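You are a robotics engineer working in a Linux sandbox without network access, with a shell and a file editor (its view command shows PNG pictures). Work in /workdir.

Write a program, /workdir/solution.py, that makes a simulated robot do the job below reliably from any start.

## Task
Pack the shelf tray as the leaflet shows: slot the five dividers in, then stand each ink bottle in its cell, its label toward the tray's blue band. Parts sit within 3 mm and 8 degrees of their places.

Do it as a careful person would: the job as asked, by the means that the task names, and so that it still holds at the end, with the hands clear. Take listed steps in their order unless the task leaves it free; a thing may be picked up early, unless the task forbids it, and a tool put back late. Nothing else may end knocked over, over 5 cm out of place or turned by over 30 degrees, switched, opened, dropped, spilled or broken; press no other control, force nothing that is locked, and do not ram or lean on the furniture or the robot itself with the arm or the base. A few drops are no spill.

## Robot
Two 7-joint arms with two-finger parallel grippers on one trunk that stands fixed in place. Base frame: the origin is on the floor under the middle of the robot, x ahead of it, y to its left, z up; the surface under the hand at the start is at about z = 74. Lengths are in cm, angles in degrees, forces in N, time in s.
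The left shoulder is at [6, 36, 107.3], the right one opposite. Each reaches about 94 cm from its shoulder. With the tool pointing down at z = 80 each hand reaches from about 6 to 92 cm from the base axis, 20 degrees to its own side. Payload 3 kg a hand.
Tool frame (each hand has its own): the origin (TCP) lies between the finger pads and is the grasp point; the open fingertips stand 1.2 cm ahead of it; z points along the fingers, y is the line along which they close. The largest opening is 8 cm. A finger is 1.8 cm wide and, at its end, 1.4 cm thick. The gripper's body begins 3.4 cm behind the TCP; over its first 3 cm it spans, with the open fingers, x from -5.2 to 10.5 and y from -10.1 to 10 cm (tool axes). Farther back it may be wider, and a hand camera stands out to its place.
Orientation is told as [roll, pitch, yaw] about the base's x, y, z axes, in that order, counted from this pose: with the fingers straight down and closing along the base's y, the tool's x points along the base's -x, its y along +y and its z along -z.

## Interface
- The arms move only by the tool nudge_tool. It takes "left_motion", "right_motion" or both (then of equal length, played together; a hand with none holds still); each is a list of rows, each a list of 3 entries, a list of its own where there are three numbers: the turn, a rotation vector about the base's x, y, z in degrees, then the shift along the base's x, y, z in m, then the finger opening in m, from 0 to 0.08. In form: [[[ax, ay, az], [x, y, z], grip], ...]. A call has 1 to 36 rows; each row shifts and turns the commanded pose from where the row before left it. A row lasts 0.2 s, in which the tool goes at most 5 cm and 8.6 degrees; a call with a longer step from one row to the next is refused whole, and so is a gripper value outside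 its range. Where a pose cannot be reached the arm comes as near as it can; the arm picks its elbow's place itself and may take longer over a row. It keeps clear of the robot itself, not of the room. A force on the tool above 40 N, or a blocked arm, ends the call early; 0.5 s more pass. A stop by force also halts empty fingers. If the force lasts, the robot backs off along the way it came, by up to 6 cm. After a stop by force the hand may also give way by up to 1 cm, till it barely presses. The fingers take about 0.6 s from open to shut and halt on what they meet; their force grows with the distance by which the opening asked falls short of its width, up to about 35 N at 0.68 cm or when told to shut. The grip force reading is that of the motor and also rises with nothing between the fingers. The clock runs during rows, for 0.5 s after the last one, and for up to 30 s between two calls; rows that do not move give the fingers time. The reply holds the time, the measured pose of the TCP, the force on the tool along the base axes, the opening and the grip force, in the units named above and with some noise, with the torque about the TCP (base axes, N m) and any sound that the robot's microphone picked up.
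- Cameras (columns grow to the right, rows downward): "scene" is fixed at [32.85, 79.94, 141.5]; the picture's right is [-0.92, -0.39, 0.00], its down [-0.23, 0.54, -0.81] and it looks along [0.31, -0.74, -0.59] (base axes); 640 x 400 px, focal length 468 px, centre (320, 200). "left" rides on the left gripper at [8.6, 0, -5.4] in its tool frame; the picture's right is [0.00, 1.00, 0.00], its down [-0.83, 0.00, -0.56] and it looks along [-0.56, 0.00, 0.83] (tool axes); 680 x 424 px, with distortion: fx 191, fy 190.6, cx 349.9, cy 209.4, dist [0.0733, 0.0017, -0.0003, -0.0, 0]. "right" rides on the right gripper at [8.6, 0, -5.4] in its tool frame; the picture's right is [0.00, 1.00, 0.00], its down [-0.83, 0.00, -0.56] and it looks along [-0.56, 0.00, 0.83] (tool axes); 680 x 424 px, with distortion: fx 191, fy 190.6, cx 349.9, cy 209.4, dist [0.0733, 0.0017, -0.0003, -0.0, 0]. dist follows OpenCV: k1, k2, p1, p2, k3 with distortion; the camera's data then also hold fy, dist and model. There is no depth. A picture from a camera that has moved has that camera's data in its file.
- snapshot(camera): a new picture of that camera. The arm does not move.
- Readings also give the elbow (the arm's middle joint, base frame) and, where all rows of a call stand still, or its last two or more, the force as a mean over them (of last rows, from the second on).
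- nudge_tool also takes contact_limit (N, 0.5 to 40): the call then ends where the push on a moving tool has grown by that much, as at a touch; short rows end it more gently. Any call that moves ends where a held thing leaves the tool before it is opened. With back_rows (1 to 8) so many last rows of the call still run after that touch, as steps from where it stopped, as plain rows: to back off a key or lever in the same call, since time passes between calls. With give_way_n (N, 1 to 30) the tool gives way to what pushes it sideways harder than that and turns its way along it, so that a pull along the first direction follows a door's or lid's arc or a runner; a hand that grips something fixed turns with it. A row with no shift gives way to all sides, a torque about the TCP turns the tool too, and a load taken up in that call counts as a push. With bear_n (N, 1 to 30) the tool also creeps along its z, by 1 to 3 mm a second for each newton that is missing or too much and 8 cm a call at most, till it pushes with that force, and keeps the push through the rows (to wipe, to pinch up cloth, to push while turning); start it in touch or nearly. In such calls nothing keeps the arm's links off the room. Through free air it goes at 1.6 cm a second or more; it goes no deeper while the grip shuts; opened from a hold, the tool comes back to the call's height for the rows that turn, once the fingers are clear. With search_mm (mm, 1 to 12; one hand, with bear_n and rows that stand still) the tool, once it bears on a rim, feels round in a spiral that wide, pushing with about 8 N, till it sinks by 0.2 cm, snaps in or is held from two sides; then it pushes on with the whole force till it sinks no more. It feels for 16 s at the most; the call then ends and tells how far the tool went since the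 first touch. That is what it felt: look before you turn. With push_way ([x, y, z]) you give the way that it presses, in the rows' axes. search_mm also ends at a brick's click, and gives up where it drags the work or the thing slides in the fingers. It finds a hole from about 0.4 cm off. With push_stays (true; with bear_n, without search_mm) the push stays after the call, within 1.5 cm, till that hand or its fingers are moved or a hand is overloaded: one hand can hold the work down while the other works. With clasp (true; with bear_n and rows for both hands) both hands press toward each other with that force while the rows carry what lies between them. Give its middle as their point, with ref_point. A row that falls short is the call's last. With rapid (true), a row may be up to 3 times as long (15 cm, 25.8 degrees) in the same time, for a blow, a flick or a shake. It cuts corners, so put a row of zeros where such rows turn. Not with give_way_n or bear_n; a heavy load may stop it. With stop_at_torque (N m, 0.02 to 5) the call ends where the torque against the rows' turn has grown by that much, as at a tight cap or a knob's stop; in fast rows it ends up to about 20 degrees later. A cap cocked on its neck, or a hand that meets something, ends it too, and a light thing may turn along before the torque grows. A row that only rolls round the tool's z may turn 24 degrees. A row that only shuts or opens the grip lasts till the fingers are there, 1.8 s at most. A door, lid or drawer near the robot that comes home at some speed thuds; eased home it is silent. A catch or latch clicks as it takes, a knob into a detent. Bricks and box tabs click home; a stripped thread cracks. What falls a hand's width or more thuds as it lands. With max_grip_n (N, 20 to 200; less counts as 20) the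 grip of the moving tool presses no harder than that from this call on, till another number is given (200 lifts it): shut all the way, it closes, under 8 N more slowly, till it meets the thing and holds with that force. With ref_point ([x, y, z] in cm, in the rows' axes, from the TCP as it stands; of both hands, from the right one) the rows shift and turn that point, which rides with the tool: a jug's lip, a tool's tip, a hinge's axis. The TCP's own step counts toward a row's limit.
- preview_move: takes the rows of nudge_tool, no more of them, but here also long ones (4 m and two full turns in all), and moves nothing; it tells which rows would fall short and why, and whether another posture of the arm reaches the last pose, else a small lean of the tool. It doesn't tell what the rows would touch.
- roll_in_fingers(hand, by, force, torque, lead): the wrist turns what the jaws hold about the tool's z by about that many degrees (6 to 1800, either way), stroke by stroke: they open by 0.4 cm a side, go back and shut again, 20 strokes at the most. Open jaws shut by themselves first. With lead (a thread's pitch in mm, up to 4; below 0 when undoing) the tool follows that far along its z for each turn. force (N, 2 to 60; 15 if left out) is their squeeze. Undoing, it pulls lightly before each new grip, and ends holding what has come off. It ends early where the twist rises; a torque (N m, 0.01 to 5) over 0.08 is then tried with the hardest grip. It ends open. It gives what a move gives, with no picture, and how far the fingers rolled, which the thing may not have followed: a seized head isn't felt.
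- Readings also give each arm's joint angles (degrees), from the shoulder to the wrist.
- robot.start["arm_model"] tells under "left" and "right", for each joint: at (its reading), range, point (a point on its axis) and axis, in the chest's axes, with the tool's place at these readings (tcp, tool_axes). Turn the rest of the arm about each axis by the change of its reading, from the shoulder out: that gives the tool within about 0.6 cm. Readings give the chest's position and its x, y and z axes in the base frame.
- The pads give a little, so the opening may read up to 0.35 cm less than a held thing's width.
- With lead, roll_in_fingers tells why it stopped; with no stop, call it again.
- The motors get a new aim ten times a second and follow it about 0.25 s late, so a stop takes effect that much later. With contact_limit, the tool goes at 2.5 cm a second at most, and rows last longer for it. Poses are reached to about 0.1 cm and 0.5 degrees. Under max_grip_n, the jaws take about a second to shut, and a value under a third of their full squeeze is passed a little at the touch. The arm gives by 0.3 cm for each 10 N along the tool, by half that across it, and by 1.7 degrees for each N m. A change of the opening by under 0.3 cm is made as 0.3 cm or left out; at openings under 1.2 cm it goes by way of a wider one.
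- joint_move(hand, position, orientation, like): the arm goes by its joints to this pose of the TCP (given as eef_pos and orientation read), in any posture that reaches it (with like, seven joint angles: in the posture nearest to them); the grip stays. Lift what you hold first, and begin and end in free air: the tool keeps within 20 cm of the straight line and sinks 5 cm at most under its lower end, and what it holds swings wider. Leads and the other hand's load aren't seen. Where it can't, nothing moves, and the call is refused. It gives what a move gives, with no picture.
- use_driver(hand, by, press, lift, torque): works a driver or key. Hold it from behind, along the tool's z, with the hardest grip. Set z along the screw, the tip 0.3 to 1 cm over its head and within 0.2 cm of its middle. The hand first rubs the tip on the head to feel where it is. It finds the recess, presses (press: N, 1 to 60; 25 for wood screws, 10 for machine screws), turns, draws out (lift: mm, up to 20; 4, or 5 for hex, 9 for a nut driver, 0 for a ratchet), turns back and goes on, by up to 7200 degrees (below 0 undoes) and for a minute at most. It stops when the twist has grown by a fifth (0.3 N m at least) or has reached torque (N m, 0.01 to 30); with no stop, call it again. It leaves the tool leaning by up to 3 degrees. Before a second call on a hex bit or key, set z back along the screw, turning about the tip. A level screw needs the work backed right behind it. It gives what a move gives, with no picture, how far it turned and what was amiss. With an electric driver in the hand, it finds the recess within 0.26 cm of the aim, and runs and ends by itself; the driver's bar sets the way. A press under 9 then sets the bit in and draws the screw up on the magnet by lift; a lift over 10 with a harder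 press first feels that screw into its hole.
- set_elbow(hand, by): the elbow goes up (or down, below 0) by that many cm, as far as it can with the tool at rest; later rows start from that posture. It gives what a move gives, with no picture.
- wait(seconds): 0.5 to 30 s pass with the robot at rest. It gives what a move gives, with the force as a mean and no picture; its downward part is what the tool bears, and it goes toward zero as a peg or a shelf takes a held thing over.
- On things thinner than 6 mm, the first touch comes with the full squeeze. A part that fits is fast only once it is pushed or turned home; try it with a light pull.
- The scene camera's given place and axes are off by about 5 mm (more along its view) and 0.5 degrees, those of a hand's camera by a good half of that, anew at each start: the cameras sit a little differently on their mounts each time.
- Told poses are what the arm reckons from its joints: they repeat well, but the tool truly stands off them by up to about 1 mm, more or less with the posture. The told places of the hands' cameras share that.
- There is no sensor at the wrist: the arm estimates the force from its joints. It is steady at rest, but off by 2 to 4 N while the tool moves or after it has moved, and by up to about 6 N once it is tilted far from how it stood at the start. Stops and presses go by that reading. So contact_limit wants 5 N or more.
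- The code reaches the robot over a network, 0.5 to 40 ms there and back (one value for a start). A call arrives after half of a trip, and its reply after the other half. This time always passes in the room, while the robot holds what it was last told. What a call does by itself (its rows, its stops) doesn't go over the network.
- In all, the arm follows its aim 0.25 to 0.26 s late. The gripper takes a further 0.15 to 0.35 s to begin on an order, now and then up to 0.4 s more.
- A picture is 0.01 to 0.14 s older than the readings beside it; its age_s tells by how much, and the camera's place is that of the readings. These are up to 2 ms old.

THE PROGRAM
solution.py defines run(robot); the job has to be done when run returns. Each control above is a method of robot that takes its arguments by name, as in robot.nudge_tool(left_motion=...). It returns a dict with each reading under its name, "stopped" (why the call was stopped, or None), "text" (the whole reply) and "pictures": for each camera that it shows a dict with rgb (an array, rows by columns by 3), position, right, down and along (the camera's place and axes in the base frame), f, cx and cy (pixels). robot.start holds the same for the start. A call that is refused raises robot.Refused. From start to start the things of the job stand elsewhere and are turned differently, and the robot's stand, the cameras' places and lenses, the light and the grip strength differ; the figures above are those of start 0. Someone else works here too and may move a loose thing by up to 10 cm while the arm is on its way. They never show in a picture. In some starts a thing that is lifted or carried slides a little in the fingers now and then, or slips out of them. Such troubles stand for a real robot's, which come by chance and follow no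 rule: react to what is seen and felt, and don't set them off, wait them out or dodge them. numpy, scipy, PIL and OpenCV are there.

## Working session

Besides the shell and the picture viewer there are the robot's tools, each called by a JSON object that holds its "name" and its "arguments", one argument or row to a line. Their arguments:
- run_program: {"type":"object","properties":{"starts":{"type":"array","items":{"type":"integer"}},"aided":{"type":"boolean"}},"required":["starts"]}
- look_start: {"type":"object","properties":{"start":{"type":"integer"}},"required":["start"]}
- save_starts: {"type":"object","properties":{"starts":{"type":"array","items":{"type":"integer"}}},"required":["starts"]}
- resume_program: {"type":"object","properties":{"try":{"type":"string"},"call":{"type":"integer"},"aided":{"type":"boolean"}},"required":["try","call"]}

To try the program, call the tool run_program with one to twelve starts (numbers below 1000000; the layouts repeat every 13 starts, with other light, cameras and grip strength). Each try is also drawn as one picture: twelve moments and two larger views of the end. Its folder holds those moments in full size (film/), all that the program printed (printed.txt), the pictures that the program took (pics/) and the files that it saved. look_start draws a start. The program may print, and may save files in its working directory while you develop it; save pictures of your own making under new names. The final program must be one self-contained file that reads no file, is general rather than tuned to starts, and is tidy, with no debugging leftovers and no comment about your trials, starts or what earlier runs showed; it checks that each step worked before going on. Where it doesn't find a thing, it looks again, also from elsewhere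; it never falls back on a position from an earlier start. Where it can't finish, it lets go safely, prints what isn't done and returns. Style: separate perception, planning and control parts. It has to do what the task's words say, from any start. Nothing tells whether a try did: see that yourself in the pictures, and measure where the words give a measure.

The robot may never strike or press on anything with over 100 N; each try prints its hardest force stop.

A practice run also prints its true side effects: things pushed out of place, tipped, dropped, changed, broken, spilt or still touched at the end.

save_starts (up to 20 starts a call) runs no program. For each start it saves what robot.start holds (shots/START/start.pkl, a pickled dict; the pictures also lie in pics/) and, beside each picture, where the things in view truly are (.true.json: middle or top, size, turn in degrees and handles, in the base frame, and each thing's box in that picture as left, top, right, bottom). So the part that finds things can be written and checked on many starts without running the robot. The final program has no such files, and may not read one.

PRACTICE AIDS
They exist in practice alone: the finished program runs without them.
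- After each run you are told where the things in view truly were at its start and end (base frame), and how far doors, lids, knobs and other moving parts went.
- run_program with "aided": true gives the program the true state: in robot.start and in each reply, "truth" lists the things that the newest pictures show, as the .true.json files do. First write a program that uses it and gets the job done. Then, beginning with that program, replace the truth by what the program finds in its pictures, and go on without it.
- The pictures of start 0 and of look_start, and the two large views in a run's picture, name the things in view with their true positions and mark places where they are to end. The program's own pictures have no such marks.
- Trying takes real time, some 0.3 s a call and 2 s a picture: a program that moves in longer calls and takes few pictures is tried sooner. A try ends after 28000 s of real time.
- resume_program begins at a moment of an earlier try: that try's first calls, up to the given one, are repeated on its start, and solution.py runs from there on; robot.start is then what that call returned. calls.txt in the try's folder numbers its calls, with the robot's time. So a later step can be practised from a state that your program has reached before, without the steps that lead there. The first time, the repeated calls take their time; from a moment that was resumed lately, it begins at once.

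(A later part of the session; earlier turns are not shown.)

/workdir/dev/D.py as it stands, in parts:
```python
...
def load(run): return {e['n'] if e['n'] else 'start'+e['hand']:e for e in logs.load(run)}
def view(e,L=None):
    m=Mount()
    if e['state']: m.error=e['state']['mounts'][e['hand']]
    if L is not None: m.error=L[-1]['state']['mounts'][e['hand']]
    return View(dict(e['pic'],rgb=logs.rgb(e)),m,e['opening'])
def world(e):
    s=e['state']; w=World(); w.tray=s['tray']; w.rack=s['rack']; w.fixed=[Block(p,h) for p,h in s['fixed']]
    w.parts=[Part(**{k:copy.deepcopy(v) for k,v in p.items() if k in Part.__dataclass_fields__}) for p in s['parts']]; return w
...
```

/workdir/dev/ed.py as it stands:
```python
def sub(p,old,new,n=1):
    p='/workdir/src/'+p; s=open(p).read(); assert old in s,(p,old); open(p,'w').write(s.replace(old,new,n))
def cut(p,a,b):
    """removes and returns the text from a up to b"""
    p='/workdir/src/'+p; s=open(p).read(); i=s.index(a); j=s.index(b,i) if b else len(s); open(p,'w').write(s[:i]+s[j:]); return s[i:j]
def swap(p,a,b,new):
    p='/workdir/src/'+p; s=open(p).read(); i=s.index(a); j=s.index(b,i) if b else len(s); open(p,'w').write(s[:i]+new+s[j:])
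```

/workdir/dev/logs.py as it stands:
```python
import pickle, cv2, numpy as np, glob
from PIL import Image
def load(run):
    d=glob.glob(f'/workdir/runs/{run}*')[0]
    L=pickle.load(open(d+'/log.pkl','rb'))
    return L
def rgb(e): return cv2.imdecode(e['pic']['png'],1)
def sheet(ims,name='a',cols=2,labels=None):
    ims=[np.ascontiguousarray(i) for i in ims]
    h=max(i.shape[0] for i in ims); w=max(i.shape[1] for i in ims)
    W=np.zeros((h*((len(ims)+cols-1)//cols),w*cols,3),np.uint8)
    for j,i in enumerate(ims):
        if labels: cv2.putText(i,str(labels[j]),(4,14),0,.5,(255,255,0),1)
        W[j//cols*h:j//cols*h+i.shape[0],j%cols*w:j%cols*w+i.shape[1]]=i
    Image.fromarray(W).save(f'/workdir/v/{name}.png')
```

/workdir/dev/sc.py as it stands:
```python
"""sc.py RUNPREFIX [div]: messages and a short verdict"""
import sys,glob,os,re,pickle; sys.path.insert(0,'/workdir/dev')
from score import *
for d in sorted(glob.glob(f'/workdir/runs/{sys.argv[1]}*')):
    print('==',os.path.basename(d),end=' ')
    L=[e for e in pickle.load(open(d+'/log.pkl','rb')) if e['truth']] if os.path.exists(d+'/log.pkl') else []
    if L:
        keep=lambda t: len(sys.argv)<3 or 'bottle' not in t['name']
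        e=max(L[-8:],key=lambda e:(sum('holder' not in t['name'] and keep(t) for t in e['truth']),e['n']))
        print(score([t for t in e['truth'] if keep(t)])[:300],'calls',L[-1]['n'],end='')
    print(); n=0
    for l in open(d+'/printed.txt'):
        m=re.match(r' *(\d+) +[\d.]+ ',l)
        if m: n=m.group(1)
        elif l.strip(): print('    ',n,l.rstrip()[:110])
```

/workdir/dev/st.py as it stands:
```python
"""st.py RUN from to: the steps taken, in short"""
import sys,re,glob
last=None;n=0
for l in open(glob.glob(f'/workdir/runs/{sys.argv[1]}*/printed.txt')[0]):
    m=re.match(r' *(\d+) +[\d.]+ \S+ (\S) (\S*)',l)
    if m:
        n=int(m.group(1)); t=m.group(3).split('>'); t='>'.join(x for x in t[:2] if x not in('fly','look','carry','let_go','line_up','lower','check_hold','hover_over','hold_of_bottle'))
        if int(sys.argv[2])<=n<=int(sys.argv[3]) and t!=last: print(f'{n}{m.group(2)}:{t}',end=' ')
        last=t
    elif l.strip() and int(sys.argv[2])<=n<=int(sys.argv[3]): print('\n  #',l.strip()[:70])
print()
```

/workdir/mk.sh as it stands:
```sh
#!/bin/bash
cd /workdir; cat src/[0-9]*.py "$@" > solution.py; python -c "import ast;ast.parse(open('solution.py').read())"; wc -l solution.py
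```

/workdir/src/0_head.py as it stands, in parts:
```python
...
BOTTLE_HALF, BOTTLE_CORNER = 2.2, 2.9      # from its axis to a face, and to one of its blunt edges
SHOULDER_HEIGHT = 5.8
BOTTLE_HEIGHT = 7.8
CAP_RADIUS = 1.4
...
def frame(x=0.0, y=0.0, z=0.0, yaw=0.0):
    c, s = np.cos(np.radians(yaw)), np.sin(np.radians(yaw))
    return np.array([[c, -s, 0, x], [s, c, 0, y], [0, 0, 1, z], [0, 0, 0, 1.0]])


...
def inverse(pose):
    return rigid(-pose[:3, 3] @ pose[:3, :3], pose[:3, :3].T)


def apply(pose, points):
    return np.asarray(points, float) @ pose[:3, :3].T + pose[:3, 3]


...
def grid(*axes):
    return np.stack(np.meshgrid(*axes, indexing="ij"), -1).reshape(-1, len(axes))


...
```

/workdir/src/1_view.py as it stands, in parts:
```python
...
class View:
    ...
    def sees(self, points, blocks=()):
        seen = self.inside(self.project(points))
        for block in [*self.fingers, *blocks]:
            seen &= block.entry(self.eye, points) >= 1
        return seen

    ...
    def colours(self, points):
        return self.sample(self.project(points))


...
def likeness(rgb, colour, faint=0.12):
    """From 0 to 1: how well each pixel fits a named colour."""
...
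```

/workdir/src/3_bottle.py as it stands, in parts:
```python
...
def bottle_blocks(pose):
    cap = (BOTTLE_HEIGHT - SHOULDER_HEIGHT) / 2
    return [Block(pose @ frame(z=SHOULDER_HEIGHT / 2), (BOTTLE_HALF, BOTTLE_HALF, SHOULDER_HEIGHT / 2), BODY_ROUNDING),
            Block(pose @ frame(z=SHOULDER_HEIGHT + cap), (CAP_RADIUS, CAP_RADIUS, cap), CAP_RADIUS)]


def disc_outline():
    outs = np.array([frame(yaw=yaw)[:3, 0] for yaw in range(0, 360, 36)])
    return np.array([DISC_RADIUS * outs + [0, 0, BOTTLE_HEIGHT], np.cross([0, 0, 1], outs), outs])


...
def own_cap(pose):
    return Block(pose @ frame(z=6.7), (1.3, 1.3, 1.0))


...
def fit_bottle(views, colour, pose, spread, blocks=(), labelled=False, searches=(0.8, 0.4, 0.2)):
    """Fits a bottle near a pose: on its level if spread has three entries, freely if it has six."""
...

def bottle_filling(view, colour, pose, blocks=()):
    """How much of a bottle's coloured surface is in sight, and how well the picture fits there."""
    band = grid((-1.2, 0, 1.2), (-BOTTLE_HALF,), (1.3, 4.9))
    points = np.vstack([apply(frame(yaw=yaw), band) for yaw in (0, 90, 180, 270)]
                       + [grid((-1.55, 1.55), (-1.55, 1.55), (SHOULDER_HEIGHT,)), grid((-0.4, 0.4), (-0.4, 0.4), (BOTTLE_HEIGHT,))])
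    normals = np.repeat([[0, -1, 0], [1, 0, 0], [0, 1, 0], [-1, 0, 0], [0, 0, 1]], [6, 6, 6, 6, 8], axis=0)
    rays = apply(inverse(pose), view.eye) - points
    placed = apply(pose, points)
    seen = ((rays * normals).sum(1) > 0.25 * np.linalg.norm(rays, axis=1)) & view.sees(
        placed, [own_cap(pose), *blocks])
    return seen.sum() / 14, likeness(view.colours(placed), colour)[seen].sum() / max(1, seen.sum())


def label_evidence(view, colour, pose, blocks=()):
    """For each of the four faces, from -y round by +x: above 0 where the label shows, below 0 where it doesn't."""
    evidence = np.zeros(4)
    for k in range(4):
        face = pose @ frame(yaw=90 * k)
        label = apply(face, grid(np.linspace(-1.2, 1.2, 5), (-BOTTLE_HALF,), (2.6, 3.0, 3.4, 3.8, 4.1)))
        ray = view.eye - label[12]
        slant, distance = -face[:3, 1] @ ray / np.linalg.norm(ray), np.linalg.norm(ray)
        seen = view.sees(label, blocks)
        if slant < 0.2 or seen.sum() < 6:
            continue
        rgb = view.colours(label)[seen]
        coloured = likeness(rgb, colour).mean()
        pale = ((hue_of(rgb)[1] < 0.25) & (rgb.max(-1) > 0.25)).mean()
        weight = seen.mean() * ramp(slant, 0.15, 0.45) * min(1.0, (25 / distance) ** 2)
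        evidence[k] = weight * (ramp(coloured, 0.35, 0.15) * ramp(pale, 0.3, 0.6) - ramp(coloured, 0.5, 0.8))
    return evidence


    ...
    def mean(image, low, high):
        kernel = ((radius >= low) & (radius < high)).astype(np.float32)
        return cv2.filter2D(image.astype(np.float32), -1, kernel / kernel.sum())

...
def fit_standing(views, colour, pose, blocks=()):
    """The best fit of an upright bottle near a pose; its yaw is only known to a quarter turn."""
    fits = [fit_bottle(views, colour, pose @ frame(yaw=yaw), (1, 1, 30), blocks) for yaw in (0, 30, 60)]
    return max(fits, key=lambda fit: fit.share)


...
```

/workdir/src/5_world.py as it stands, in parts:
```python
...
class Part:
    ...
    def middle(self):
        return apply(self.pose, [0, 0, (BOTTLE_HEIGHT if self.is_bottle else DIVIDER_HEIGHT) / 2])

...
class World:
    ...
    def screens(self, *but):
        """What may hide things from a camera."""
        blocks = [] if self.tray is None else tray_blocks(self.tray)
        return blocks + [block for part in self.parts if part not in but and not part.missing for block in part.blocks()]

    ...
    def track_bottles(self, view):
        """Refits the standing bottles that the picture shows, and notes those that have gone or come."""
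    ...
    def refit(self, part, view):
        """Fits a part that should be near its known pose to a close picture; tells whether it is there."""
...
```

```bash
cd /workdir/dev; cat > z9.py <<'E'
from D import *
from multiprocessing import Pool
def cap_dark(view, pose, blocks=()):
    outs = disc_outline()[2]
    eye = apply(inverse(pose), view.eye)
    points = np.vstack([CAP_RADIUS * outs + [0, 0, z] for z in (6.6, 7.3)] + [1.2 * outs + [0, 0, BOTTLE_HEIGHT]])
    normals = np.vstack([outs, outs, np.tile([0, 0, 1], (len(outs), 1))])
    rays = eye - points
    placed = apply(pose, points)
    seen = ((rays * normals).sum(1) > 0.25 * np.linalg.norm(rays, axis=1)) & view.sees(placed, blocks)
    v=view.colours(placed).max(-1)[seen]
    return seen.sum(), (np.median(v) if seen.any() else np.nan), (np.percentile(v,25) if seen.any() else np.nan)
def job(run):
    L=load(run); out=[]
    for n,e in L.items():
        if e['kind']!='snap' or not e['state'] or e['state']['rack'] is None: continue
        w=world(e); v=view(e)
        before={id(p):p.pose for p in w.parts}
        for p in w.track_bottles(v):
            fit=fit_standing([v],p.kind,p.pose,w.screens(p))
            out.append((run,n,p.kind,np.linalg.norm(v.eye-p.middle),*cap_dark(v,fit.pose,w.screens(p)),fit.share,'hover' in e['tag']))
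    return out
runs=['021_start7','016_start100','016_start103','017_start108','017_start112','017_start117','020_start10','019_start4']
with Pool(4) as P: R=sum(P.map(job,runs),[])
pickle.dump(R,open('/tmp/R.pkl','wb'))
A=np.array([r[3:8] for r in R],float)
for lo,hi in ((0,20),(20,30),(30,45),(45,99)):
    m=(A[:,0]>=lo)&(A[:,0]<hi)&(A[:,1]>=4)
    print(lo,hi,m.sum(),np.percentile(A[m,2],[50,90,99,100]),np.percentile(A[m,3],[50,90,99,100]))
for r in sorted(R,key=lambda r:-np.nan_to_num(r[6]))[:14]: print(r)
E
nproc; time python z9.py
```

```text
2
0 20 249 [0.27 0.37 0.55 0.66] [0.23 0.29 0.46 0.5 ]
20 30 427 [0.32 0.48 0.58 1.01] [0.23 0.31 0.5  0.97]
30 45 397 [0.35 0.42 0.55 0.89] [0.22 0.27 0.41 0.78]
45 99 10 [0.35 0.38 0.38 0.38] [0.22 0.23 0.23 0.23]
('021_start7', 107, 'orange', np.float64(20.206749434848927), np.int64(16), np.float32(1.0143538), np.float32(0.9723896), np.float64(0.5833333333333334), False)
('017_start117', 101, 'orange', np.float64(33.38368019526072), np.int64(4), np.float32(0.8858028), np.float32(0.77609104), np.float64(0.6666666666666666), False)
('017_start117', 234, 'red', np.float64(25.90754401279992), np.int64(5), np.float32(0.74162763), np.float32(0.7304874), np.float64(0.6), False)
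('020_start10', 272, 'green', np.float64(36.30367041551639), np.int64(6), np.float32(0.631356), np.float32(0.5817355), np.float64(1.0), True)
('021_start7', 89, 'orange', np.float64(22.119843602615802), np.int64(10), np.float32(0.6214583), np.float32(0.54797363), np.float64(1.0), True)
('021_start7', 89, 'orange', np.float64(22.119843602615802), np.int64(10), np.float32(0.6214583), np.float32(0.54797363), np.float64(1.0), True)
('019_start4', 179, 'purple', np.float64(25.94134798526003), np.int64(18), np.float32(0.5310557), np.float32(0.51347756), np.float64(0.5), False)
('021_start7', 93, 'orange', np.float64(14.201900610160147), np.int64(9), np.float32(0.65966797), np.float32(0.49682617), np.float64(1.0), False)
('017_start108', 255, 'blue', np.float64(17.43735724400753), np.int64(7), np.float32(0.5673893), np.float32(0.48820364), np.float64(0.84), True)
('020_start10', 175, 'green', np.float64(16.757223679164824), np.int64(10), np.float32(0.54794604), np.float32(0.48744643), np.float64(0.6857142857142857), True)
('017_start117', 109, 'orange', np.float64(39.26308899892556), np.int64(10), np.float32(0.5293229), np.float32(0.47958335), np.float64(0.45454545454545453), False)
('017_start117', 99, 'orange', np.float64(29.99198821741311), np.int64(12), np.float32(0.56168014), np.float32(0.47525895), np.float64(0.7777777777777778), False)
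('017_start117', 107, 'orange', np.float64(27.12717627389595), np.int64(10), np.float32(0.5307162), np.float32(0.45998695), np.float64(0.6086956521739131), False)
('017_start117', 107, 'orange', np.float64(27.12717627389595), np.int64(10), np.float32(0.5307162), np.float32(0.45998695), np.float64(0.6086956521739131), False)
real	1m53.467s
user	3m10.616s
sys	0m2.222s
```

```bash
cd /workdir/dev; cat > /tmp/e.py <<'E'
import sys; sys.path.insert(0,'/workdir/dev')
from ed import *
swap('3_bottle.py', "def bottle_filling(", "def label_evidence", '''def colours_facing(view, pose, points, normals, blocks):
    """The colours of those points of a thing's surface that face the camera and are not hidden."""
    rays, placed = apply(inverse(pose), view.eye) - points, apply(pose, points)
    facing = (rays * normals).sum(1) > 0.25 * np.linalg.norm(rays, axis=1)
    return view.colours(placed)[facing & view.sees(placed, blocks)]


def lacks_cap(view, pose, blocks=()):
    """Whether a picture is plainly light where a bottle's black cap would be."""
    outs = disc_outline()[2]
    points = np.vstack([radius * outs + [0, 0, z] for radius, z in ((CAP_RADIUS, 6.6), (CAP_RADIUS, 7.3), (1.2, 7.8))])
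    normals = np.vstack([outs, outs, 0 * outs + [0, 0, 1]])
    rgb = colours_facing(view, pose, points, normals, [bottle_blocks(pose)[0], *blocks])
    return len(rgb) >= 8 and np.percentile(rgb.max(1), 25) > 0.7


def bottle_filling(view, colour, pose, blocks=()):
    """How much of a bottle's coloured surface is in sight, and how well the picture fits there."""
    band = grid((-1.2, 0, 1.2), (-BOTTLE_HALF,), (1.3, 4.9))
    points = np.vstack([apply(frame(yaw=yaw), band) for yaw in (0, 90, 180, 270)]
                       + [grid((-x, x), (-x, x), (z,)) for x, z in ((1.55, SHOULDER_HEIGHT), (0.4, BOTTLE_HEIGHT))])
    normals = np.repeat([[0, -1, 0], [1, 0, 0], [0, 1, 0], [-1, 0, 0], [0, 0, 1]], [6, 6, 6, 6, 8], axis=0)
    rgb = colours_facing(view, pose, points, normals, [own_cap(pose), *blocks])
    fits = len(rgb) > 0 and not lacks_cap(view, pose, blocks)
    return len(rgb) / 14, likeness(rgb, colour).mean() if fits else 0.0


''')
E
python /tmp/e.py; cat > z9.py <<'E'
from D import *
L=load('021_start7')
for n in (107,109,113):
    e=L[n]; w=world(e); v=view(e)
    p=[p for p in w.parts if p.kind=='orange' and p.middle[1]>-10][0]
    print(n,p.missing,[q.kind for q in w.track_bottles(v)],p.missing,w.refit(p,v))
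e=L[124]; w=world(e); v=view(e)
p=[p for p in w.parts if p.kind=='green' and p.middle[1]>-16][0]
fit = fit_bottle([v], p.kind, p.pose, (0.5,0.5,10), w.screens(p), p.is_labelled, (0.6, 0.3, 0.2)); print(fit.share,fit.count,bottle_filling(v,p.kind,fit.pose,w.screens(p)))
E
python z9.py
```

```text
107 True ['orange', 'orange', 'orange', 'orange'] True True
109 False ['green'] True False
113 True [] True False
0.75 10 (0.2857142857142857, np.float32(0.3060281))
```

```bash
cd /workdir; ./mk.sh dev/tail.py
```

```text
2751 solution.py
```

{"name": "run_program", "arguments": {
  "starts": [118,119,120,121,122,123,124,125,126,127,128,129]
}}

```text
start 118: the program ran to its end; ended at 507 s after 288 calls; force stops 0; side effects: none; picture: runs/022_start118/film.png
truly, at the start (base frame, cm): shelf tray middle [68.1, 4.5, 76.0], turned -171.0 degrees; long divider middle [72.6, 26.7, 76.6], turned -113.0 degrees; short divider middle [66.8, 37.3, 76.6], turned -23.0 degrees; short divider middle [64.7, 32.2, 76.6], turned -23.0 degrees; short divider middle [62.5, 27.2, 76.6], turned -23.0 degrees; short divider middle [60.4, 22.1, 76.6], turned -23.0 degrees; red ink bottle middle [82.0, -21.1, 77.9], turned 5.0 degrees; red ink bottle middle [69.2, -38.8, 77.9], turned 120.0 degrees; orange ink bottle middle [55.7, -23.2, 77.9], turned -92.0 degrees; orange ink bottle middle [67.5, -18.4, 77.9], turned -103.0 degrees; green ink bottle middle [40.9, -18.1, 77.9], turned 19.0 degrees; green ink bottle middle [50.1, -51.3, 77.9], turned 56.0 degrees; blue ink bottle middle [54.1, -13.4, 77.9], turned -177.0 degrees; blue ink bottle middle [78.1, -10.0, 77.9], turned 154.0 degrees; purple ink bottle middle [58.2, -49.6, 77.9], turned 95.0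 degrees; purple ink bottle middle [93.4, -32.4, 77.9], turned -62.0 degrees
truly, at the end (base frame, cm): shelf tray middle [68.3, 4.5, 76.0], turned -171.0 degrees; long divider middle [68.3, 4.5, 76.2], turned 9.0 degrees; short divider middle [75.7, 5.7, 76.2], turned -80.0 degrees; short divider middle [70.8, 4.9, 76.2], turned -81.0 degrees; short divider middle [65.9, 4.1, 76.2], turned -80.0 degrees; short divider middle [60.9, 3.3, 76.2], turned -81.0 degrees; red ink bottle middle [77.8, 8.6, 78.3], turned -169.0 degrees; red ink bottle middle [78.6, 3.6, 78.3], turned -173.0 degrees; orange ink bottle middle [72.9, 7.7, 78.3], turned -171.0 degrees; orange ink bottle middle [73.6, 2.8, 78.3], turned -171.0 degrees; green ink bottle middle [68.0, 7.1, 78.3], turned -171.0 degrees; green ink bottle middle [68.8, 2.2, 78.3], turned -172.0 degrees; blue ink bottle middle [63.8, 1.1, 78.3], turned -171.0 degrees; blue ink bottle middle [63.0, 6.2, 78.3], turned -172.0 degrees; purple ink bottle middle [59.0, 0.5, 78.3], turned -172.0 degrees; purple ink bottle middle [58.0, 5.2, 78.3], turned -171.0 degrees

start 119: the program ran to its end; ended at 514 s after 277 calls; force stops 0; side effects: none; picture: runs/022_start119/film.png
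truly, at the start (base frame, cm): shelf tray middle [52.9, 9.7, 76.0], turned -9.0 degrees; long divider middle [67.4, 39.1, 76.6], turned -61.0 degrees; short divider middle [55.5, 41.0, 76.6], turned 29.0 degrees; short divider middle [58.2, 36.2, 76.6], turned 29.0 degrees; short divider middle [60.8, 31.4, 76.6], turned 29.0 degrees; short divider middle [63.5, 26.6, 76.6], turned 29.0 degrees; red ink bottle middle [50.3, -17.2, 77.9], turned -163.0 degrees; red ink bottle middle [90.8, -31.2, 77.9], turned 56.0 degrees; orange ink bottle middle [82.6, -10.8, 77.9], turned -41.0 degrees; orange ink bottle middle [67.5, -27.0, 77.9], turned 52.0 degrees; green ink bottle middle [74.5, 2.4, 77.9], turned -162.0 degrees; green ink bottle middle [82.9, -22.1, 77.9], turned -30.0 degrees; blue ink bottle middle [68.0, -5.5, 77.9], turned -64.0 degrees; blue ink bottle middle [41.4, -34.7, 77.9], turned 84.0 degrees; purple ink bottle middle [46.1, -8.0, 77.9], turned -2.0 degrees; purple ink bottle middle [73.6, -17.5, 77.9], turned -105.0 degrees
truly, at the end (base frame, cm): shelf tray middle [53.0, 9.7, 76.0], turned -8.0 degrees; long divider middle [53.0, 9.8, 76.2], turned -8.0 degrees; short divider middle [45.7, 10.8, 76.2], turned -98.0 degrees; short divider middle [50.6, 10.2, 76.2], turned -98.0 degrees; short divider middle [55.6, 9.4, 76.2], turned -98.0 degrees; short divider middle [60.5, 8.7, 76.2], turned -98.0 degrees; red ink bottle middle [43.5, 13.6, 78.3], turned -8.0 degrees; red ink bottle middle [42.9, 8.6, 78.3], turned -9.0 degrees; orange ink bottle middle [48.5, 12.9, 78.3], turned -8.0 degrees; orange ink bottle middle [47.9, 7.9, 78.3], turned -8.0 degrees; green ink bottle middle [53.6, 12.2, 78.3], turned -8.0 degrees; green ink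 bottle middle [52.8, 7.2, 78.3], turned -9.0 degrees; blue ink bottle middle [58.4, 11.5, 78.3], turned -8.0 degrees; blue ink bottle middle [57.7, 6.5, 78.3], turned -9.0 degrees; purple ink bottle middle [62.7, 5.7, 78.3], turned -8.0 degrees; purple ink bottle middle [63.3, 10.8, 78.3], turned -8.0 degrees

start 120: the program ran to its end; ended at 514 s after 281 calls; force stops 0; side effects: none; picture: runs/022_start120/film.png
truly, at the start (base frame, cm): shelf tray middle [75.8, 4.7, 76.0], turned -89.0 degrees; long divider middle [77.7, 37.3, 76.6], turned -117.0 degrees; short divider middle [72.6, 48.3, 76.6], turned -27.0 degrees; short divider middle [70.1, 43.4, 76.6], turned -27.0 degrees; short divider middle [67.6, 38.5, 76.6], turned -27.0 degrees; short divider middle [65.1, 33.6, 76.6], turned -27.0 degrees; red ink bottle middle [68.9, -36.8, 77.9], turned -27.0 degrees; red ink bottle middle [51.3, -7.6, 77.9], turned 131.0 degrees; orange ink bottle middle [87.4, 8.9, 77.9], turned -84.0 degrees; orange ink bottle middle [62.6, -13.8, 77.9], turned 27.0 degrees; green ink bottle middle [89.2, -15.0, 77.9], turned 61.0 degrees; green ink bottle middle [69.6, -28.8, 77.9], turned 56.0 degrees; blue ink bottle middle [55.7, -23.1, 77.9], turned 173.0 degrees; blue ink bottle middle [84.5, -37.8, 77.9], turned 62.0 degrees; purple ink bottle middle [60.3, 3.6, 77.9], turned 65.0 degrees; purple ink bottle middle [81.6, -25.4, 77.9], turned 65.0 degrees
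truly, at the end (base frame, cm): shelf tray middle [76.1, 5.1, 76.0], turned -89.0 degrees; long divider middle [76.1, 5.1, 76.2], turned -89.0 degrees; short divider middle [75.9, 12.6, 76.2], turned 1.0 degrees; short divider middle [76.0, 7.5, 76.2], turned 1.0 degrees; short divider middle [76.2, 2.6, 76.2], turned 1.0 degrees; short divider middle [76.3, -2.4, 76.2], turned 1.0 degrees; red ink bottle middle [73.3, 15.0, 78.3], turned -89.0 degrees; red ink bottle middle [78.4, 15.1, 78.3], turned -89.0 degrees; orange ink bottle middle [73.4, 10.1, 78.3], turned -89.0 degrees; orange ink bottle middle [78.5, 10.2, 78.3], turned -89.0 degrees; green ink bottle middle [73.5, 5.1, 78.3], turned -88.0 degrees; green ink bottle middle [78.5, 5.2, 78.3], turned -88.0 degrees; blue ink bottle middle [78.6, 0.1, 78.3], turned -88.0 degrees; blue ink bottle middle [73.6, 0.1, 78.3], turned -88.0 degrees; purple ink bottle middle [78.7, -4.8, 78.3], turned -88.0 degrees; purple ink bottle middle [73.7, -4.9, 78.3], turned -88.0 degrees

start 121: the program ran to its end; ended at 445 s after 257 calls; force stops 0; side effects: none; picture: runs/022_start121/film.png
truly, at the start (base frame, cm): shelf tray middle [55.5, 13.1, 76.0], turned 99.0 degrees; long divider middle [83.2, 49.1, 76.6], turned -61.0 degrees; short divider middle [71.3, 51.1, 76.6], turned 29.0 degrees; short divider middle [73.9, 46.2, 76.6], turned 29.0 degrees; short divider middle [76.6, 41.4, 76.6], turned 29.0 degrees; short divider middle [79.2, 36.6, 76.6], turned 29.0 degrees; red ink bottle middle [88.8, -14.5, 77.9], turned 160.0 degrees; red ink bottle middle [81.2, -5.7, 77.9], turned -3.0 degrees; orange ink bottle middle [73.7, 25.8, 77.9], turned 3.0 degrees; orange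 ink bottle middle [58.9, -15.2, 77.9], turned 97.0 degrees; green ink bottle middle [84.5, 20.7, 77.9], turned 145.0 degrees; green ink bottle middle [72.0, -19.7, 77.9], turned -171.0 degrees; blue ink bottle middle [77.1, 8.8, 77.9], turned -179.0 degrees; blue ink bottle middle [69.1, -30.8, 77.9], turned 63.0 degrees; purple ink bottle middle [81.3, -13.8, 77.9], turned 143.0 degrees; purple ink bottle middle [60.9, -7.1, 77.9], turned 72.0 degrees
truly, at the end (base frame, cm): shelf tray middle [55.9, 12.9, 76.0], turned 98.0 degrees; long divider middle [55.9, 12.9, 76.2], turned -82.0 degrees; short divider middle [56.9, 5.5, 76.2], turned 8.0 degrees; short divider middle [56.2, 10.5, 76.2], turned 8.0 degrees; short divider middle [55.5, 15.4, 76.2], turned 8.0 degrees; short divider middle [54.8, 20.3, 76.2], turned 8.0 degrees; red ink bottle middle [59.7, 3.4, 78.3], turned 101.0 degrees; red ink bottle middle [54.8, 2.6, 78.3], turned 98.0 degrees; orange ink bottle middle [59.1, 8.3, 78.3], turned 98.0 degrees; orange ink bottle middle [54.1, 7.6, 78.3], turned 101.0 degrees; green ink bottle middle [53.5, 12.6, 78.3], turned 98.0 degrees; green ink bottle middle [58.4, 13.3, 78.3], turned 98.0 degrees; blue ink bottle middle [52.8, 17.6, 78.3], turned 99.0 degrees; blue ink bottle middle [57.8, 18.1, 78.3], turned 99.0 degrees; purple ink bottle middle [56.9, 23.2, 78.3], turned 98.0 degrees; purple ink bottle middle [52.0, 22.4, 78.3], turned 98.0 degrees

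start 122: the program ran to its end; ended at 483 s after 257 calls; force stops 0; side effects: none; picture: runs/022_start122/film.png
truly, at the start (base frame, cm): shelf tray middle [75.0, -0.2, 76.0], turned -176.0 degrees; long divider middle [84.2, 31.1, 76.6], turned -100.0 degrees; short divider middle [76.2, 40.2, 76.6], turned -10.0 degrees; short divider middle [75.2, 34.8, 76.6], turned -10.0 degrees; short divider middle [74.2, 29.4, 76.6], turned -10.0 degrees; short divider middle [73.3, 24.0, 76.6], turned -10.0 degrees; red ink bottle middle [80.2, -35.3, 77.9], turned -89.0 degrees; red ink bottle middle [91.5, -28.5, 77.9], turned 138.0 degrees; orange ink bottle middle [75.6, -14.6, 77.9], turned -39.0 degrees; orange ink bottle middle [60.5, -11.8, 77.9], turned -90.0 degrees; green ink bottle middle [52.7, -16.6, 77.9], turned 95.0 degrees; green ink bottle middle [45.1, -23.8, 77.9], turned 61.0 degrees; blue ink bottle middle [54.6, -0.7, 77.9], turned -143.0 degrees; blue ink bottle middle [84.3, -45.2, 77.9], turned 139.0 degrees; purple ink bottle middle [81.2, -24.9, 77.9], turned -126.0 degrees; purple ink bottle middle [51.0, -38.5, 77.9], turned -1.0 degrees
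truly, at the end (base frame, cm): shelf tray middle [75.0, -0.1, 76.0], turned -175.0 degrees; long divider middle [75.0, 0.0, 76.2], turned 5.0 degrees; short divider middle [77.5, 0.1, 76.2], turned -85.0 degrees; short divider middle [72.5, -0.3, 76.2], turned -85.0 degrees; short divider middle [67.5, -0.7, 76.2], turned -85.0 degrees; short divider middle [82.4, 0.6, 76.2], turned -85.0 degrees; red ink bottle middle [85.1, -1.6, 78.3], turned -171.0 degrees; red ink bottle middle [84.6, 3.3, 78.3], turned -175.0 degrees; orange ink bottle middle [79.8, 3.0, 78.3], turned -174.0 degrees; orange ink bottle middle [80.2, -2.0, 78.3], turned -175.0 degrees; green ink bottle middle [74.7, 2.4, 78.3], turned -174.0 degrees; green ink bottle middle [75.2, -2.5, 78.3], turned -176.0 degrees; blue ink bottle middle [70.2, -2.9, 78.3], turned -175.0 degrees; blue ink bottle middle [69.8, 2.0, 78.3], turned -175.0 degrees; purple ink bottle middle [65.3, -3.4, 78.3], turned -174.0 degrees; purple ink bottle middle [64.9, 1.6, 78.3], turned -174.0 degrees

start 123: the program ran to its end; ended at 655 s after 357 calls; force stops 0; side effects: none; picture: runs/022_start123/film.png
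truly, at the start (base frame, cm): shelf tray middle [50.0, 10.0, 76.0], turned -17.0 degrees; long divider middle [73.0, 33.1, 76.6], turned -115.0 degrees; short divider middle [67.6, 43.9, 76.6], turned -25.0 degrees; short divider middle [65.3, 38.9, 76.6], turned -25.0 degrees; short divider middle [62.9, 34.0, 76.6], turned -25.0 degrees; short divider middle [60.5, 29.0, 76.6], turned -25.0 degrees; red ink bottle middle [85.3, -28.3, 77.9], turned 148.0 degrees; red ink bottle middle [75.3, -34.2, 77.9], turned -36.0 degrees; orange ink bottle middle [81.7, 7.6, 77.9], turned -124.0 degrees; orange ink bottle middle [66.3, -3.7, 77.9], turned 108.0 degrees; green ink bottle middle [72.5, -11.5, 77.9], turned -97.0 degrees; green ink bottle middle [63.0, -27.1, 77.9], turned -25.0 degrees; blue ink bottle middle [57.5, -14.1, 77.9], turned 103.0 degrees; blue ink bottle middle [81.0, -10.5, 77.9], turned -47.0 degrees; purple ink bottle middle [71.2, 12.1, 77.9], turned 108.0 degrees; purple ink bottle middle [54.5, -3.4, 77.9], turned 134.0 degrees
truly, at the end (base frame, cm): shelf tray middle [49.8, 9.8, 76.0], turned -18.0 degrees; long divider middle [49.8, 9.8, 76.2], turned -18.0 degrees; short divider middle [42.7, 12.1, 76.2], turned -108.0 degrees; short divider middle [47.4, 10.5, 76.2], turned -108.0 degrees; short divider middle [52.2, 9.0, 76.2], turned -108.0 degrees; short divider middle [56.9, 7.4, 76.2], turned -108.0 degrees; red ink bottle middle [39.6, 10.5, 78.3], turned -17.0 degrees; red ink bottle middle [41.1, 15.1, 78.3], turned -18.0 degrees; orange ink bottle middle [44.3, 8.8, 78.3], turned -18.0 degrees; orange ink bottle middle [45.9, 13.6, 78.3], turned -19.0 degrees; green ink bottle middle [50.8, 12.2, 78.3], turned -19.0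 degrees; green ink bottle middle [49.0, 7.4, 78.3], turned -18.0 degrees; blue ink bottle middle [55.4, 10.7, 78.3], turned -18.0 degrees; blue ink bottle middle [53.9, 5.8, 78.3], turned -18.0 degrees; purple ink bottle middle [58.6, 4.4, 78.3], turned -18.0 degrees; purple ink bottle middle [60.2, 9.1, 78.3], turned -18.0 degrees

start 124: the program ran to its end; ended at 481 s after 271 calls; force stops 0; side effects: none; picture: runs/022_start124/film.png
truly, at the start (base frame, cm): shelf tray middle [60.8, 5.1, 76.0], turned -85.0 degrees; long divider middle [63.7, 42.7, 76.6], turned -59.0 degrees; short divider middle [51.7, 44.2, 76.6], turned 31.0 degrees; short divider middle [54.6, 39.5, 76.6], turned 31.0 degrees; short divider middle [57.4, 34.8, 76.6], turned 31.0 degrees; short divider middle [60.3, 30.1, 76.6], turned 31.0 degrees; red ink bottle middle [73.8, -15.8, 77.9], turned 15.0 degrees; red ink bottle middle [79.9, 4.6, 77.9], turned -111.0 degrees; orange ink bottle middle [49.3, 5.3, 77.9], turned -156.0 degrees; orange ink bottle middle [45.7, -7.0, 77.9], turned 161.0 degrees; green ink bottle middle [61.0, -14.3, 77.9], turned 164.0 degrees; green ink bottle middle [62.0, -21.5, 77.9], turned -70.0 degrees; blue ink bottle middle [80.4, -24.2, 77.9], turned 93.0 degrees; blue ink bottle middle [47.8, -41.7, 77.9], turned -59.0 degrees; purple ink bottle middle [80.9, -40.2, 77.9], turned -32.0 degrees; purple ink bottle middle [72.7, -24.1, 77.9], turned 55.0 degrees
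truly, at the end (base frame, cm): shelf tray middle [60.7, 5.3, 76.0], turned -84.0 degrees; long divider middle [60.7, 5.3, 76.2], turned -84.0 degrees; short divider middle [60.0, 12.8, 76.2], turned 6.0 degrees; short divider middle [60.5, 7.8, 76.2], turned 6.0 degrees; short divider middle [60.9, 2.8, 76.2], turned -174.0 degrees; short divider middle [61.5, -2.2, 76.2], turned 6.0 degrees; red ink bottle middle [62.2, 15.4, 78.3], turned -84.0 degrees; red ink bottle middle [57.3, 14.9, 78.3], turned -85.0 degrees; orange ink bottle middle [62.9, 10.4, 78.3], turned -85.0 degrees; orange ink bottle middle [57.8, 10.0, 78.3], turned -85.0 degrees; green ink bottle middle [63.3, 5.4, 78.3], turned -84.0 degrees; green ink bottle middle [58.2, 5.0, 78.3], turned -84.0 degrees; blue ink bottle middle [58.7, 0.1, 78.3], turned -84.0 degrees; blue ink bottle middle [63.7, 0.4, 78.3], turned -84.0 degrees; purple ink bottle middle [64.2, -4.5, 78.3], turned -83.0 degrees; purple ink bottle middle [59.2, -5.0, 78.3], turned -84.0 degrees

start 125: the program ran to its end; ended at 484 s after 272 calls; force stops 0; side effects: none; picture: runs/022_start125/film.png
truly, at the start (base frame, cm): shelf tray middle [60.3, 7.2, 76.0], turned -154.0 degrees; long divider middle [78.0, 39.7, 76.6], turned -114.0 degrees; short divider middle [72.4, 50.5, 76.6], turned -24.0 degrees; short divider middle [70.1, 45.5, 76.6], turned -24.0 degrees; short divider middle [67.9, 40.4, 76.6], turned -24.0 degrees; short divider middle [65.6, 35.4, 76.6], turned -24.0 degrees; red ink bottle middle [74.2, 22.4, 77.9], turned -19.0 degrees; red ink bottle middle [71.7, -18.9, 77.9], turned 146.0 degrees; orange ink bottle middle [80.4, 5.4, 77.9], turned -170.0 degrees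; orange ink bottle middle [77.3, -8.1, 77.9], turned 123.0 degrees; green ink bottle middle [86.5, -11.2, 77.9], turned -48.0 degrees; green ink bottle middle [89.8, -18.7, 77.9], turned -104.0 degrees; blue ink bottle middle [72.0, -27.3, 77.9], turned 137.0 degrees; blue ink bottle middle [76.0, -36.2, 77.9], turned -129.0 degrees; purple ink bottle middle [48.2, -8.1, 77.9], turned 15.0 degrees; purple ink bottle middle [66.2, -36.2, 77.9], turned -99.0 degrees
truly, at the end (base frame, cm): shelf tray middle [60.6, 7.2, 76.0], turned -154.0 degrees; long divider middle [60.6, 7.2, 76.2], turned -154.0 degrees; short divider middle [67.3, 10.5, 76.2], turned -64.0 degrees; short divider middle [62.8, 8.3, 76.2], turned -64.0 degrees; short divider middle [58.3, 6.1, 76.2], turned -64.0 degrees; short divider middle [53.8, 4.0, 76.2], turned -64.0 degrees; red ink bottle middle [70.7, 9.3, 78.3], turned -154.0 degrees; red ink bottle middle [68.6, 13.9, 78.3], turned -154.0 degrees; orange ink bottle middle [66.2, 7.2, 78.3], turned -153.0 degrees; orange ink bottle middle [64.1, 11.7, 78.3], turned -154.0 degrees; green ink bottle middle [61.7, 5.1, 78.3], turned -155.0 degrees; green ink bottle middle [59.6, 9.5, 78.3], turned -154.0 degrees; blue ink bottle middle [55.0, 7.3, 78.3], turned -154.0 degrees; blue ink bottle middle [57.1, 2.8, 78.3], turned -155.0 degrees; purple ink bottle middle [50.6, 5.2, 78.3], turned -154.0 degrees; purple ink bottle middle [52.6, 0.6, 78.3], turned -154.0 degrees

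start 126: the program ran to its end; ended at 488 s after 282 calls; force stops 0; side effects: none; picture: runs/022_start126/film.png
truly, at the start (base frame, cm): shelf tray middle [57.1, 5.7, 76.0], turned 175.0 degrees; long divider middle [70.5, 30.8, 76.6], turned -103.0 degrees; short divider middle [63.0, 40.2, 76.6], turned -13.0 degrees; short divider middle [61.7, 34.9, 76.6], turned -13.0 degrees; short divider middle [60.4, 29.5, 76.6], turned -13.0 degrees; short divider middle [59.2, 24.2, 76.6], turned -13.0 degrees; red ink bottle middle [45.7, -16.7, 77.9], turned 144.0 degrees; red ink bottle middle [60.9, -25.7, 77.9], turned 71.0 degrees; orange ink bottle middle [55.7, -12.4, 77.9], turned 81.0 degrees; orange ink bottle middle [78.1, -2.2, 77.9], turned -108.0 degrees; green ink bottle middle [68.2, -36.2, 77.9], turned 151.0 degrees; green ink bottle middle [79.1, -26.2, 77.9], turned 77.0 degrees; blue ink bottle middle [80.5, -18.5, 77.9], turned 138.0 degrees; blue ink bottle middle [90.2, -27.0, 77.9], turned 25.0 degrees; purple ink bottle middle [93.5, -38.7, 77.9], turned 41.0 degrees; purple ink bottle middle [78.7, -35.3, 77.9], turned -103.0 degrees
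truly, at the end (base frame, cm): shelf tray middle [57.1, 5.5, 76.0], turned 175.0 degrees; long divider middle [57.1, 5.5, 76.2], turned -5.0 degrees; short divider middle [64.6, 4.9, 76.2], turned -95.0 degrees; short divider middle [59.6, 5.3, 76.2], turned -95.0 degrees; short divider middle [54.6, 5.7, 76.2], turned -95.0 degrees; short divider middle [49.6, 6.1, 76.2], turned -95.0 degrees; red ink bottle middle [66.9, 2.3, 78.3], turned 175.0 degrees; red ink bottle middle [67.4, 7.1, 78.3], turned 176.0 degrees; orange ink bottle middle [62.5, 7.6, 78.3], turned 175.0 degrees; orange ink bottle middle [61.9, 2.6, 78.3], turned 175.0 degrees; green ink bottle middle [57.4, 7.9, 78.3], turned 175.0 degrees; green ink bottle middle [57.0, 3.1, 78.3], turned 174.0 degrees; blue ink bottle middle [52.1, 3.5, 78.3], turned 175.0 degrees; blue ink bottle middle [52.5, 8.4, 78.3], turned 175.0 degrees; purple ink bottle middle [47.5, 8.9, 78.3], turned 175.0 degrees; purple ink bottle middle [47.0, 3.8, 78.3], turned 175.0 degrees

start 127: the program ran to its end; ended at 980 s after 473 calls; force stops 1, the hardest at 40 N; side effects: none; picture: runs/022_start127/film.png
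truly, at the start (base frame, cm): shelf tray middle [54.0, 7.8, 76.0], turned 70.0 degrees; long divider middle [82.4, 36.0, 76.6], turned -97.0 degrees; short divider middle [74.0, 44.6, 76.6], turned -7.0 degrees; short divider middle [73.3, 39.2, 76.6], turned -7.0 degrees; short divider middle [72.6, 33.7, 76.6], turned -7.0 degrees; short divider middle [71.8, 28.3, 76.6], turned -7.0 degrees; red ink bottle middle [52.8, -33.8, 77.9], turned -42.0 degrees; red ink bottle middle [65.5, -34.4, 77.9], turned -82.0 degrees; orange ink bottle middle [76.0, 5.6, 77.9], turned 93.0 degrees; orange ink bottle middle [83.6, -16.0, 77.9], turned -75.0 degrees; green ink bottle middle [50.2, -20.3, 77.9], turned 139.0 degrees; green ink bottle middle [66.8, -17.6, 77.9], turned 156.0 degrees; blue ink bottle middle [68.8, -8.0, 77.9], turned 88.0 degrees; blue ink bottle middle [78.1, -30.5, 77.9], turned 115.0 degrees; purple ink bottle middle [57.9, -10.0, 77.9], turned -96.0 degrees; purple ink bottle middle [74.8, -18.5, 77.9], turned -95.0 degrees
truly, at the end (base frame, cm): shelf tray middle [50.8, 7.5, 76.0], turned 70.0 degrees; long divider middle [50.8, 7.5, 76.2], turned -110.0 degrees; short divider middle [48.3, 0.4, 76.2], turned -20.0 degrees; short divider middle [49.9, 5.1, 76.2], turned -20.0 degrees; short divider middle [51.6, 9.9, 76.2], turned -20.0 degrees; short divider middle [53.3, 14.6, 76.2], turned -20.0 degrees; red ink bottle middle [45.1, -1.0, 78.3], turned 70.0 degrees; red ink bottle middle [49.8, -2.8, 78.3], turned 70.0 degrees; orange ink bottle middle [51.4, 1.8, 78.3], turned 70.0 degrees; orange ink bottle middle [46.8, 3.7, 78.3], turned 71.0 degrees; green ink bottle middle [48.4, 8.3, 78.3], turned 69.0 degrees; green ink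 bottle middle [53.0, 6.7, 78.3], turned 71.0 degrees; blue ink bottle middle [50.1, 13.0, 78.3], turned 70.0 degrees; blue ink bottle middle [54.8, 11.4, 78.3], turned 73.0 degrees; purple ink bottle middle [56.5, 16.0, 78.3], turned 71.0 degrees; purple ink bottle middle [51.9, 17.7, 78.3], turned 70.0 degrees

start 128: the program ran to its end; ended at 567 s after 310 calls; force stops 0; side effects: none; picture: runs/022_start128/film.png
truly, at the start (base frame, cm): shelf tray middle [65.0, 8.8, 76.0], turned 3.0 degrees; long divider middle [76.3, 32.4, 76.6], turned -114.0 degrees; short divider middle [70.8, 43.2, 76.6], turned -24.0 degrees; short divider middle [68.5, 38.2, 76.6], turned -24.0 degrees; short divider middle [66.2, 33.2, 76.6], turned -24.0 degrees; short divider middle [63.9, 28.2, 76.6], turned -24.0 degrees; red ink bottle middle [72.2, -22.3, 77.9], turned -81.0 degrees; red ink bottle middle [49.6, -13.3, 77.9], turned -57.0 degrees; orange ink bottle middle [45.3, 5.0, 77.9], turned 155.0 degrees; orange ink bottle middle [73.1, -11.5, 77.9], turned 110.0 degrees; green ink bottle middle [84.1, 12.5, 77.9], turned -133.0 degrees; green ink bottle middle [67.1, -37.0, 77.9], turned -3.0 degrees; blue ink bottle middle [85.2, -23.6, 77.9], turned 107.0 degrees; blue ink bottle middle [61.2, -5.1, 77.9], turned -140.0 degrees; purple ink bottle middle [82.7, -7.9, 77.9], turned 138.0 degrees; purple ink bottle middle [50.2, -30.5, 77.9], turned 121.0 degrees
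truly, at the end (base frame, cm): shelf tray middle [64.9, 8.8, 76.0], turned 2.0 degrees; long divider middle [64.9, 8.8, 76.2], turned 3.0 degrees; short divider middle [57.4, 8.5, 76.2], turned -88.0 degrees; short divider middle [62.4, 8.7, 76.2], turned -88.0 degrees; short divider middle [67.4, 8.9, 76.2], turned -87.0 degrees; short divider middle [72.4, 9.1, 76.2], turned -88.0 degrees; red ink bottle middle [55.1, 5.8, 78.3], turned 2.0 degrees; red ink bottle middle [54.9, 10.9, 78.3], turned 2.0 degrees; orange ink bottle middle [60.1, 6.0, 78.3], turned 3.0 degrees; orange ink bottle middle [59.9, 11.1, 78.3], turned 3.0 degrees; green ink bottle middle [64.9, 6.3, 78.3], turned 3.0 degrees; green ink bottle middle [64.8, 11.2, 78.3], turned 2.0 degrees; blue ink bottle middle [70.0, 6.5, 78.3], turned 3.0 degrees; blue ink bottle middle [69.7, 11.5, 78.3], turned 3.0 degrees; purple ink bottle middle [75.0, 6.8, 78.3], turned 2.0 degrees; purple ink bottle middle [74.8, 11.7, 78.3], turned 3.0 degrees

start 129: the program ran to its end; ended at 564 s after 307 calls; force stops 0; side effects: none; picture: runs/022_start129/film.png
truly, at the start (base frame, cm): shelf tray middle [48.0, 3.3, 76.0], turned 122.0 degrees; long divider middle [63.1, 32.1, 76.6], turned -100.0 degrees; short divider middle [55.1, 41.1, 76.6], turned -10.0 degrees; short divider middle [54.1, 35.7, 76.6], turned -10.0 degrees; short divider middle [53.1, 30.3, 76.6], turned -10.0 degrees; short divider middle [52.1, 24.9, 76.6], turned -10.0 degrees; red ink bottle middle [75.5, -20.0, 77.9], turned 59.0 degrees; red ink bottle middle [53.3, -18.7, 77.9], turned -180.0 degrees; orange ink bottle middle [72.6, -7.8, 77.9], turned 108.0 degrees; orange ink bottle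 middle [84.3, -29.0, 77.9], turned 98.0 degrees; green ink bottle middle [72.9, 0.1, 77.9], turned 77.0 degrees; green ink bottle middle [61.6, -31.7, 77.9], turned -91.0 degrees; blue ink bottle middle [68.9, 8.1, 77.9], turned -76.0 degrees; blue ink bottle middle [64.0, -20.1, 77.9], turned 173.0 degrees; purple ink bottle middle [91.3, -19.3, 77.9], turned -165.0 degrees; purple ink bottle middle [66.2, -39.4, 77.9], turned 104.0 degrees
truly, at the end (base frame, cm): shelf tray middle [48.1, 2.8, 76.0], turned 122.0 degrees; long divider middle [48.1, 2.7, 76.2], turned -58.0 degrees; short divider middle [52.1, -3.6, 76.2], turned -148.0 degrees; short divider middle [49.5, 0.6, 76.2], turned -148.0 degrees; short divider middle [46.8, 4.8, 76.2], turned -148.0 degrees; short divider middle [44.2, 9.1, 76.2], turned -148.0 degrees; red ink bottle middle [55.6, -4.5, 78.3], turned 122.0 degrees; red ink bottle middle [51.4, -7.1, 78.3], turned 121.0 degrees; orange ink bottle middle [48.6, -2.9, 78.3], turned 122.0 degrees; orange ink bottle middle [53.1, -0.3, 78.3], turned 122.0 degrees; green ink bottle middle [46.2, 1.4, 78.3], turned 121.0 degrees; green ink bottle middle [50.4, 4.1, 78.3], turned 122.0 degrees; blue ink bottle middle [47.7, 8.3, 78.3], turned 122.0 degrees; blue ink bottle middle [43.5, 5.6, 78.3], turned 123.0 degrees; purple ink bottle middle [40.9, 9.8, 78.3], turned 121.0 degrees; purple ink bottle middle [45.0, 12.6, 78.3], turned 117.0 degrees
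```

```bash
cd /workdir; python dev/sc.py 022; cat dev/score.py; ls runs/022_start127; python dev/st.py 022_start127 0 480
```

```text
== 022_start118 
     288 The tray is packed.
     288 cpu 53
== 022_start119 
     128 Setback: the orange bottle is not where it was.
     255 Setback: the purple bottle is not where it was.
     277 The tray is packed.
     277 cpu 52
== 022_start120 
     241 Setback: the blue bottle slipped out of the fingers.
     281 The tray is packed.
     281 cpu 53
== 022_start121 
     257 The tray is packed.
     257 cpu 41
== 022_start122 
     257 The tray is packed.
     257 cpu 54
== 022_start123 
     240 Setback: the blue bottle slipped out of the fingers.
     305 Going on without one place: no blue part is in sight.
     357 The tray is packed.
     357 cpu 72
== 022_start124 
     147 Setback: the green bottle slipped out of the fingers.
     271 The tray is packed.
     271 cpu 51
== 022_start125 
     226 Setback: the blue bottle slipped out of the fingers.
     272 The tray is packed.
     272 cpu 49
== 022_start126 
     128 Setback: the orange bottle slipped out of the fingers.
     282 The tray is packed.
     282 cpu 50
== 022_start127 
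     77 Setback: the left arm fell short.
     78 Setback: the left arm fell short.
     79 Setback: the left arm fell short.
     80 Setback: the left arm fell short.
     221 Setback: the orange bottle slipped out of the fingers.
     354 Going on without one place: no orange part is in sight.
     403 Setback: the orange bottle slipped out of the fingers.
     449 Setback: the orange bottle is not where it was.
     473 The tray is packed.
     473 cpu 150
== 022_start128 
     201 Setback: the purple bottle is not where it was.
     310 The tray is packed.
     310 cpu 58
== 022_start129 
     171 Setback: the purple bottle slipped out of the fingers.
     188 Setback: the purple bottle slipped out of the fingers.
     204 Setback: the purple bottle slipped out of the fingers.
     307 The tray is packed.
     307 cpu 53
"""score.py RUNPREFIX : deviations at the end of aided runs (from the logged truth)"""
import sys,glob,os; sys.path.insert(0,'/workdir/dev')
import pickle, numpy as np
COL=("red","orange","green","blue","purple")
def score(things):
    tray=[t for t in things if t['name']=='shelf tray']
    if not tray: return 'no tray in view'
    tray=tray[0]; a=np.radians(tray['yaw']); R=np.array([[np.cos(a),np.sin(a)],[-np.sin(a),np.cos(a)]])
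    bad=[];worst=0;wa=0;cells=set()
    for t in things:
        p=R@(np.array(t['centre'][:2])-tray['centre'][:2]); dy=t['yaw']-tray['yaw']; n=t['name']
        if 'bottle' in n:
            g=(-10+5*COL.index(n.split()[0]),2.5*np.sign(p[1])); ang=abs((dy+180)%360-180); z=78.3
        elif n=='long divider': g=(0,0); ang=abs((dy+90)%180-90); z=76.2
        elif n=='short divider': g=(min((-7.5,-2.5,2.5,7.5),key=lambda x:abs(x-p[0])),0); ang=abs(dy%180-90); z=76.2
        else: continue
        d=np.linalg.norm([*(p-g),t['centre'][2]-z]); cells.add(g); worst=max(worst,d); wa=max(wa,ang)
        if d>0.3 or ang>8 or t.get('tilt',0)>3: bad.append((n,p.round(2).tolist(),t['centre'][2],ang,t.get('tilt')))
    return f"{len(cells)}/15 worst {worst:.2f} cm {wa:.0f} deg {'BAD '+str(bad) if bad else 'ok'}"
if __name__=='__main__':
  for d in sorted(glob.glob(f'/workdir/runs/{sys.argv[1]}*')):
    print('==',os.path.basename(d),end=' ')
    if os.path.exists(d+'/log.pkl'):
        L=[e for e in pickle.load(open(d+'/log.pkl','rb')) if e['truth']]
        if L:
            e=max(L[-8:],key=lambda e:(sum('holder' not in t['name'] for t in e['truth']),e['n']))
            print(score(e['truth']),'calls',L[-1]['n'],end='')
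    print()
    import re
    for l in open(d+'/printed.txt'):
        if l.strip() and not re.match(r' *\d+ +[\d.]+ ',l): print('    ',l.rstrip()[:200])
calls.txt
film
film.png
log.pkl
pics
printed.txt
solution.py
1r:survey 2l:survey>sweep 17r:survey>find_tray 31l:survey>find_rack 35l:survey>find_band 38l:take 44l:stand 51l:locate>search_round 59l:pick_up_divider>take 67r:pick_up_divider>hand_over 77l:pick_up_divider>set_aside 
  # Setback: the left arm fell short.
78l:empty_hand>set_aside 
  # Setback: the left arm fell short.

  # Setback: the left arm fell short.

  # Setback: the left arm fell short.
81l:empty_hand 85l: 86l:locate>search_round 95l:pick_up_divider>take 100l:pick_up_divider>hand_over 109r:pick_up_divider>set_aside 116r:locate>search_round 127r:take 133r:pack 140r:inspect 142r:take 150l:pack 157l:take 163l:pack 170l:take 176l:pack 183l:take 189l:pack 196l:inspect 198l:take 206r:pack 213r:take 221l:pack 
  # Setback: the orange bottle slipped out of the fingers.
222l:empty_hand 225l: 226l:locate>search_round 234l:pick_up_bottle>slide_tray 243l:pick_up_bottle>move_away 267l:take 274r:pack 281r:take 287r:pack 296r:read_label 298r:take 304r:pack 311r:take 317r:pack 327r:take 333r:pack 340r:look_everywhere>sweep 
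  # Going on without one place: no orange part is in sight.
355l:take 362r:pack 369r:take 375r:pack 382r:take 388r:pack 395r:inspect 397r:pick_up_bottle>move_away 
  # Setback: the orange bottle slipped out of the fingers.
404r:empty_hand 407r: 408r:locate>search_round 418l:pick_up_bottle>move_away 444r:read_label 446r:take 
  # Setback: the orange bottle is not where it was.
451l: 452l:read_label 454l:take 460l:pack 467l:inspect 471l:finish 
  # The tray is packed.

  # cpu 150
```

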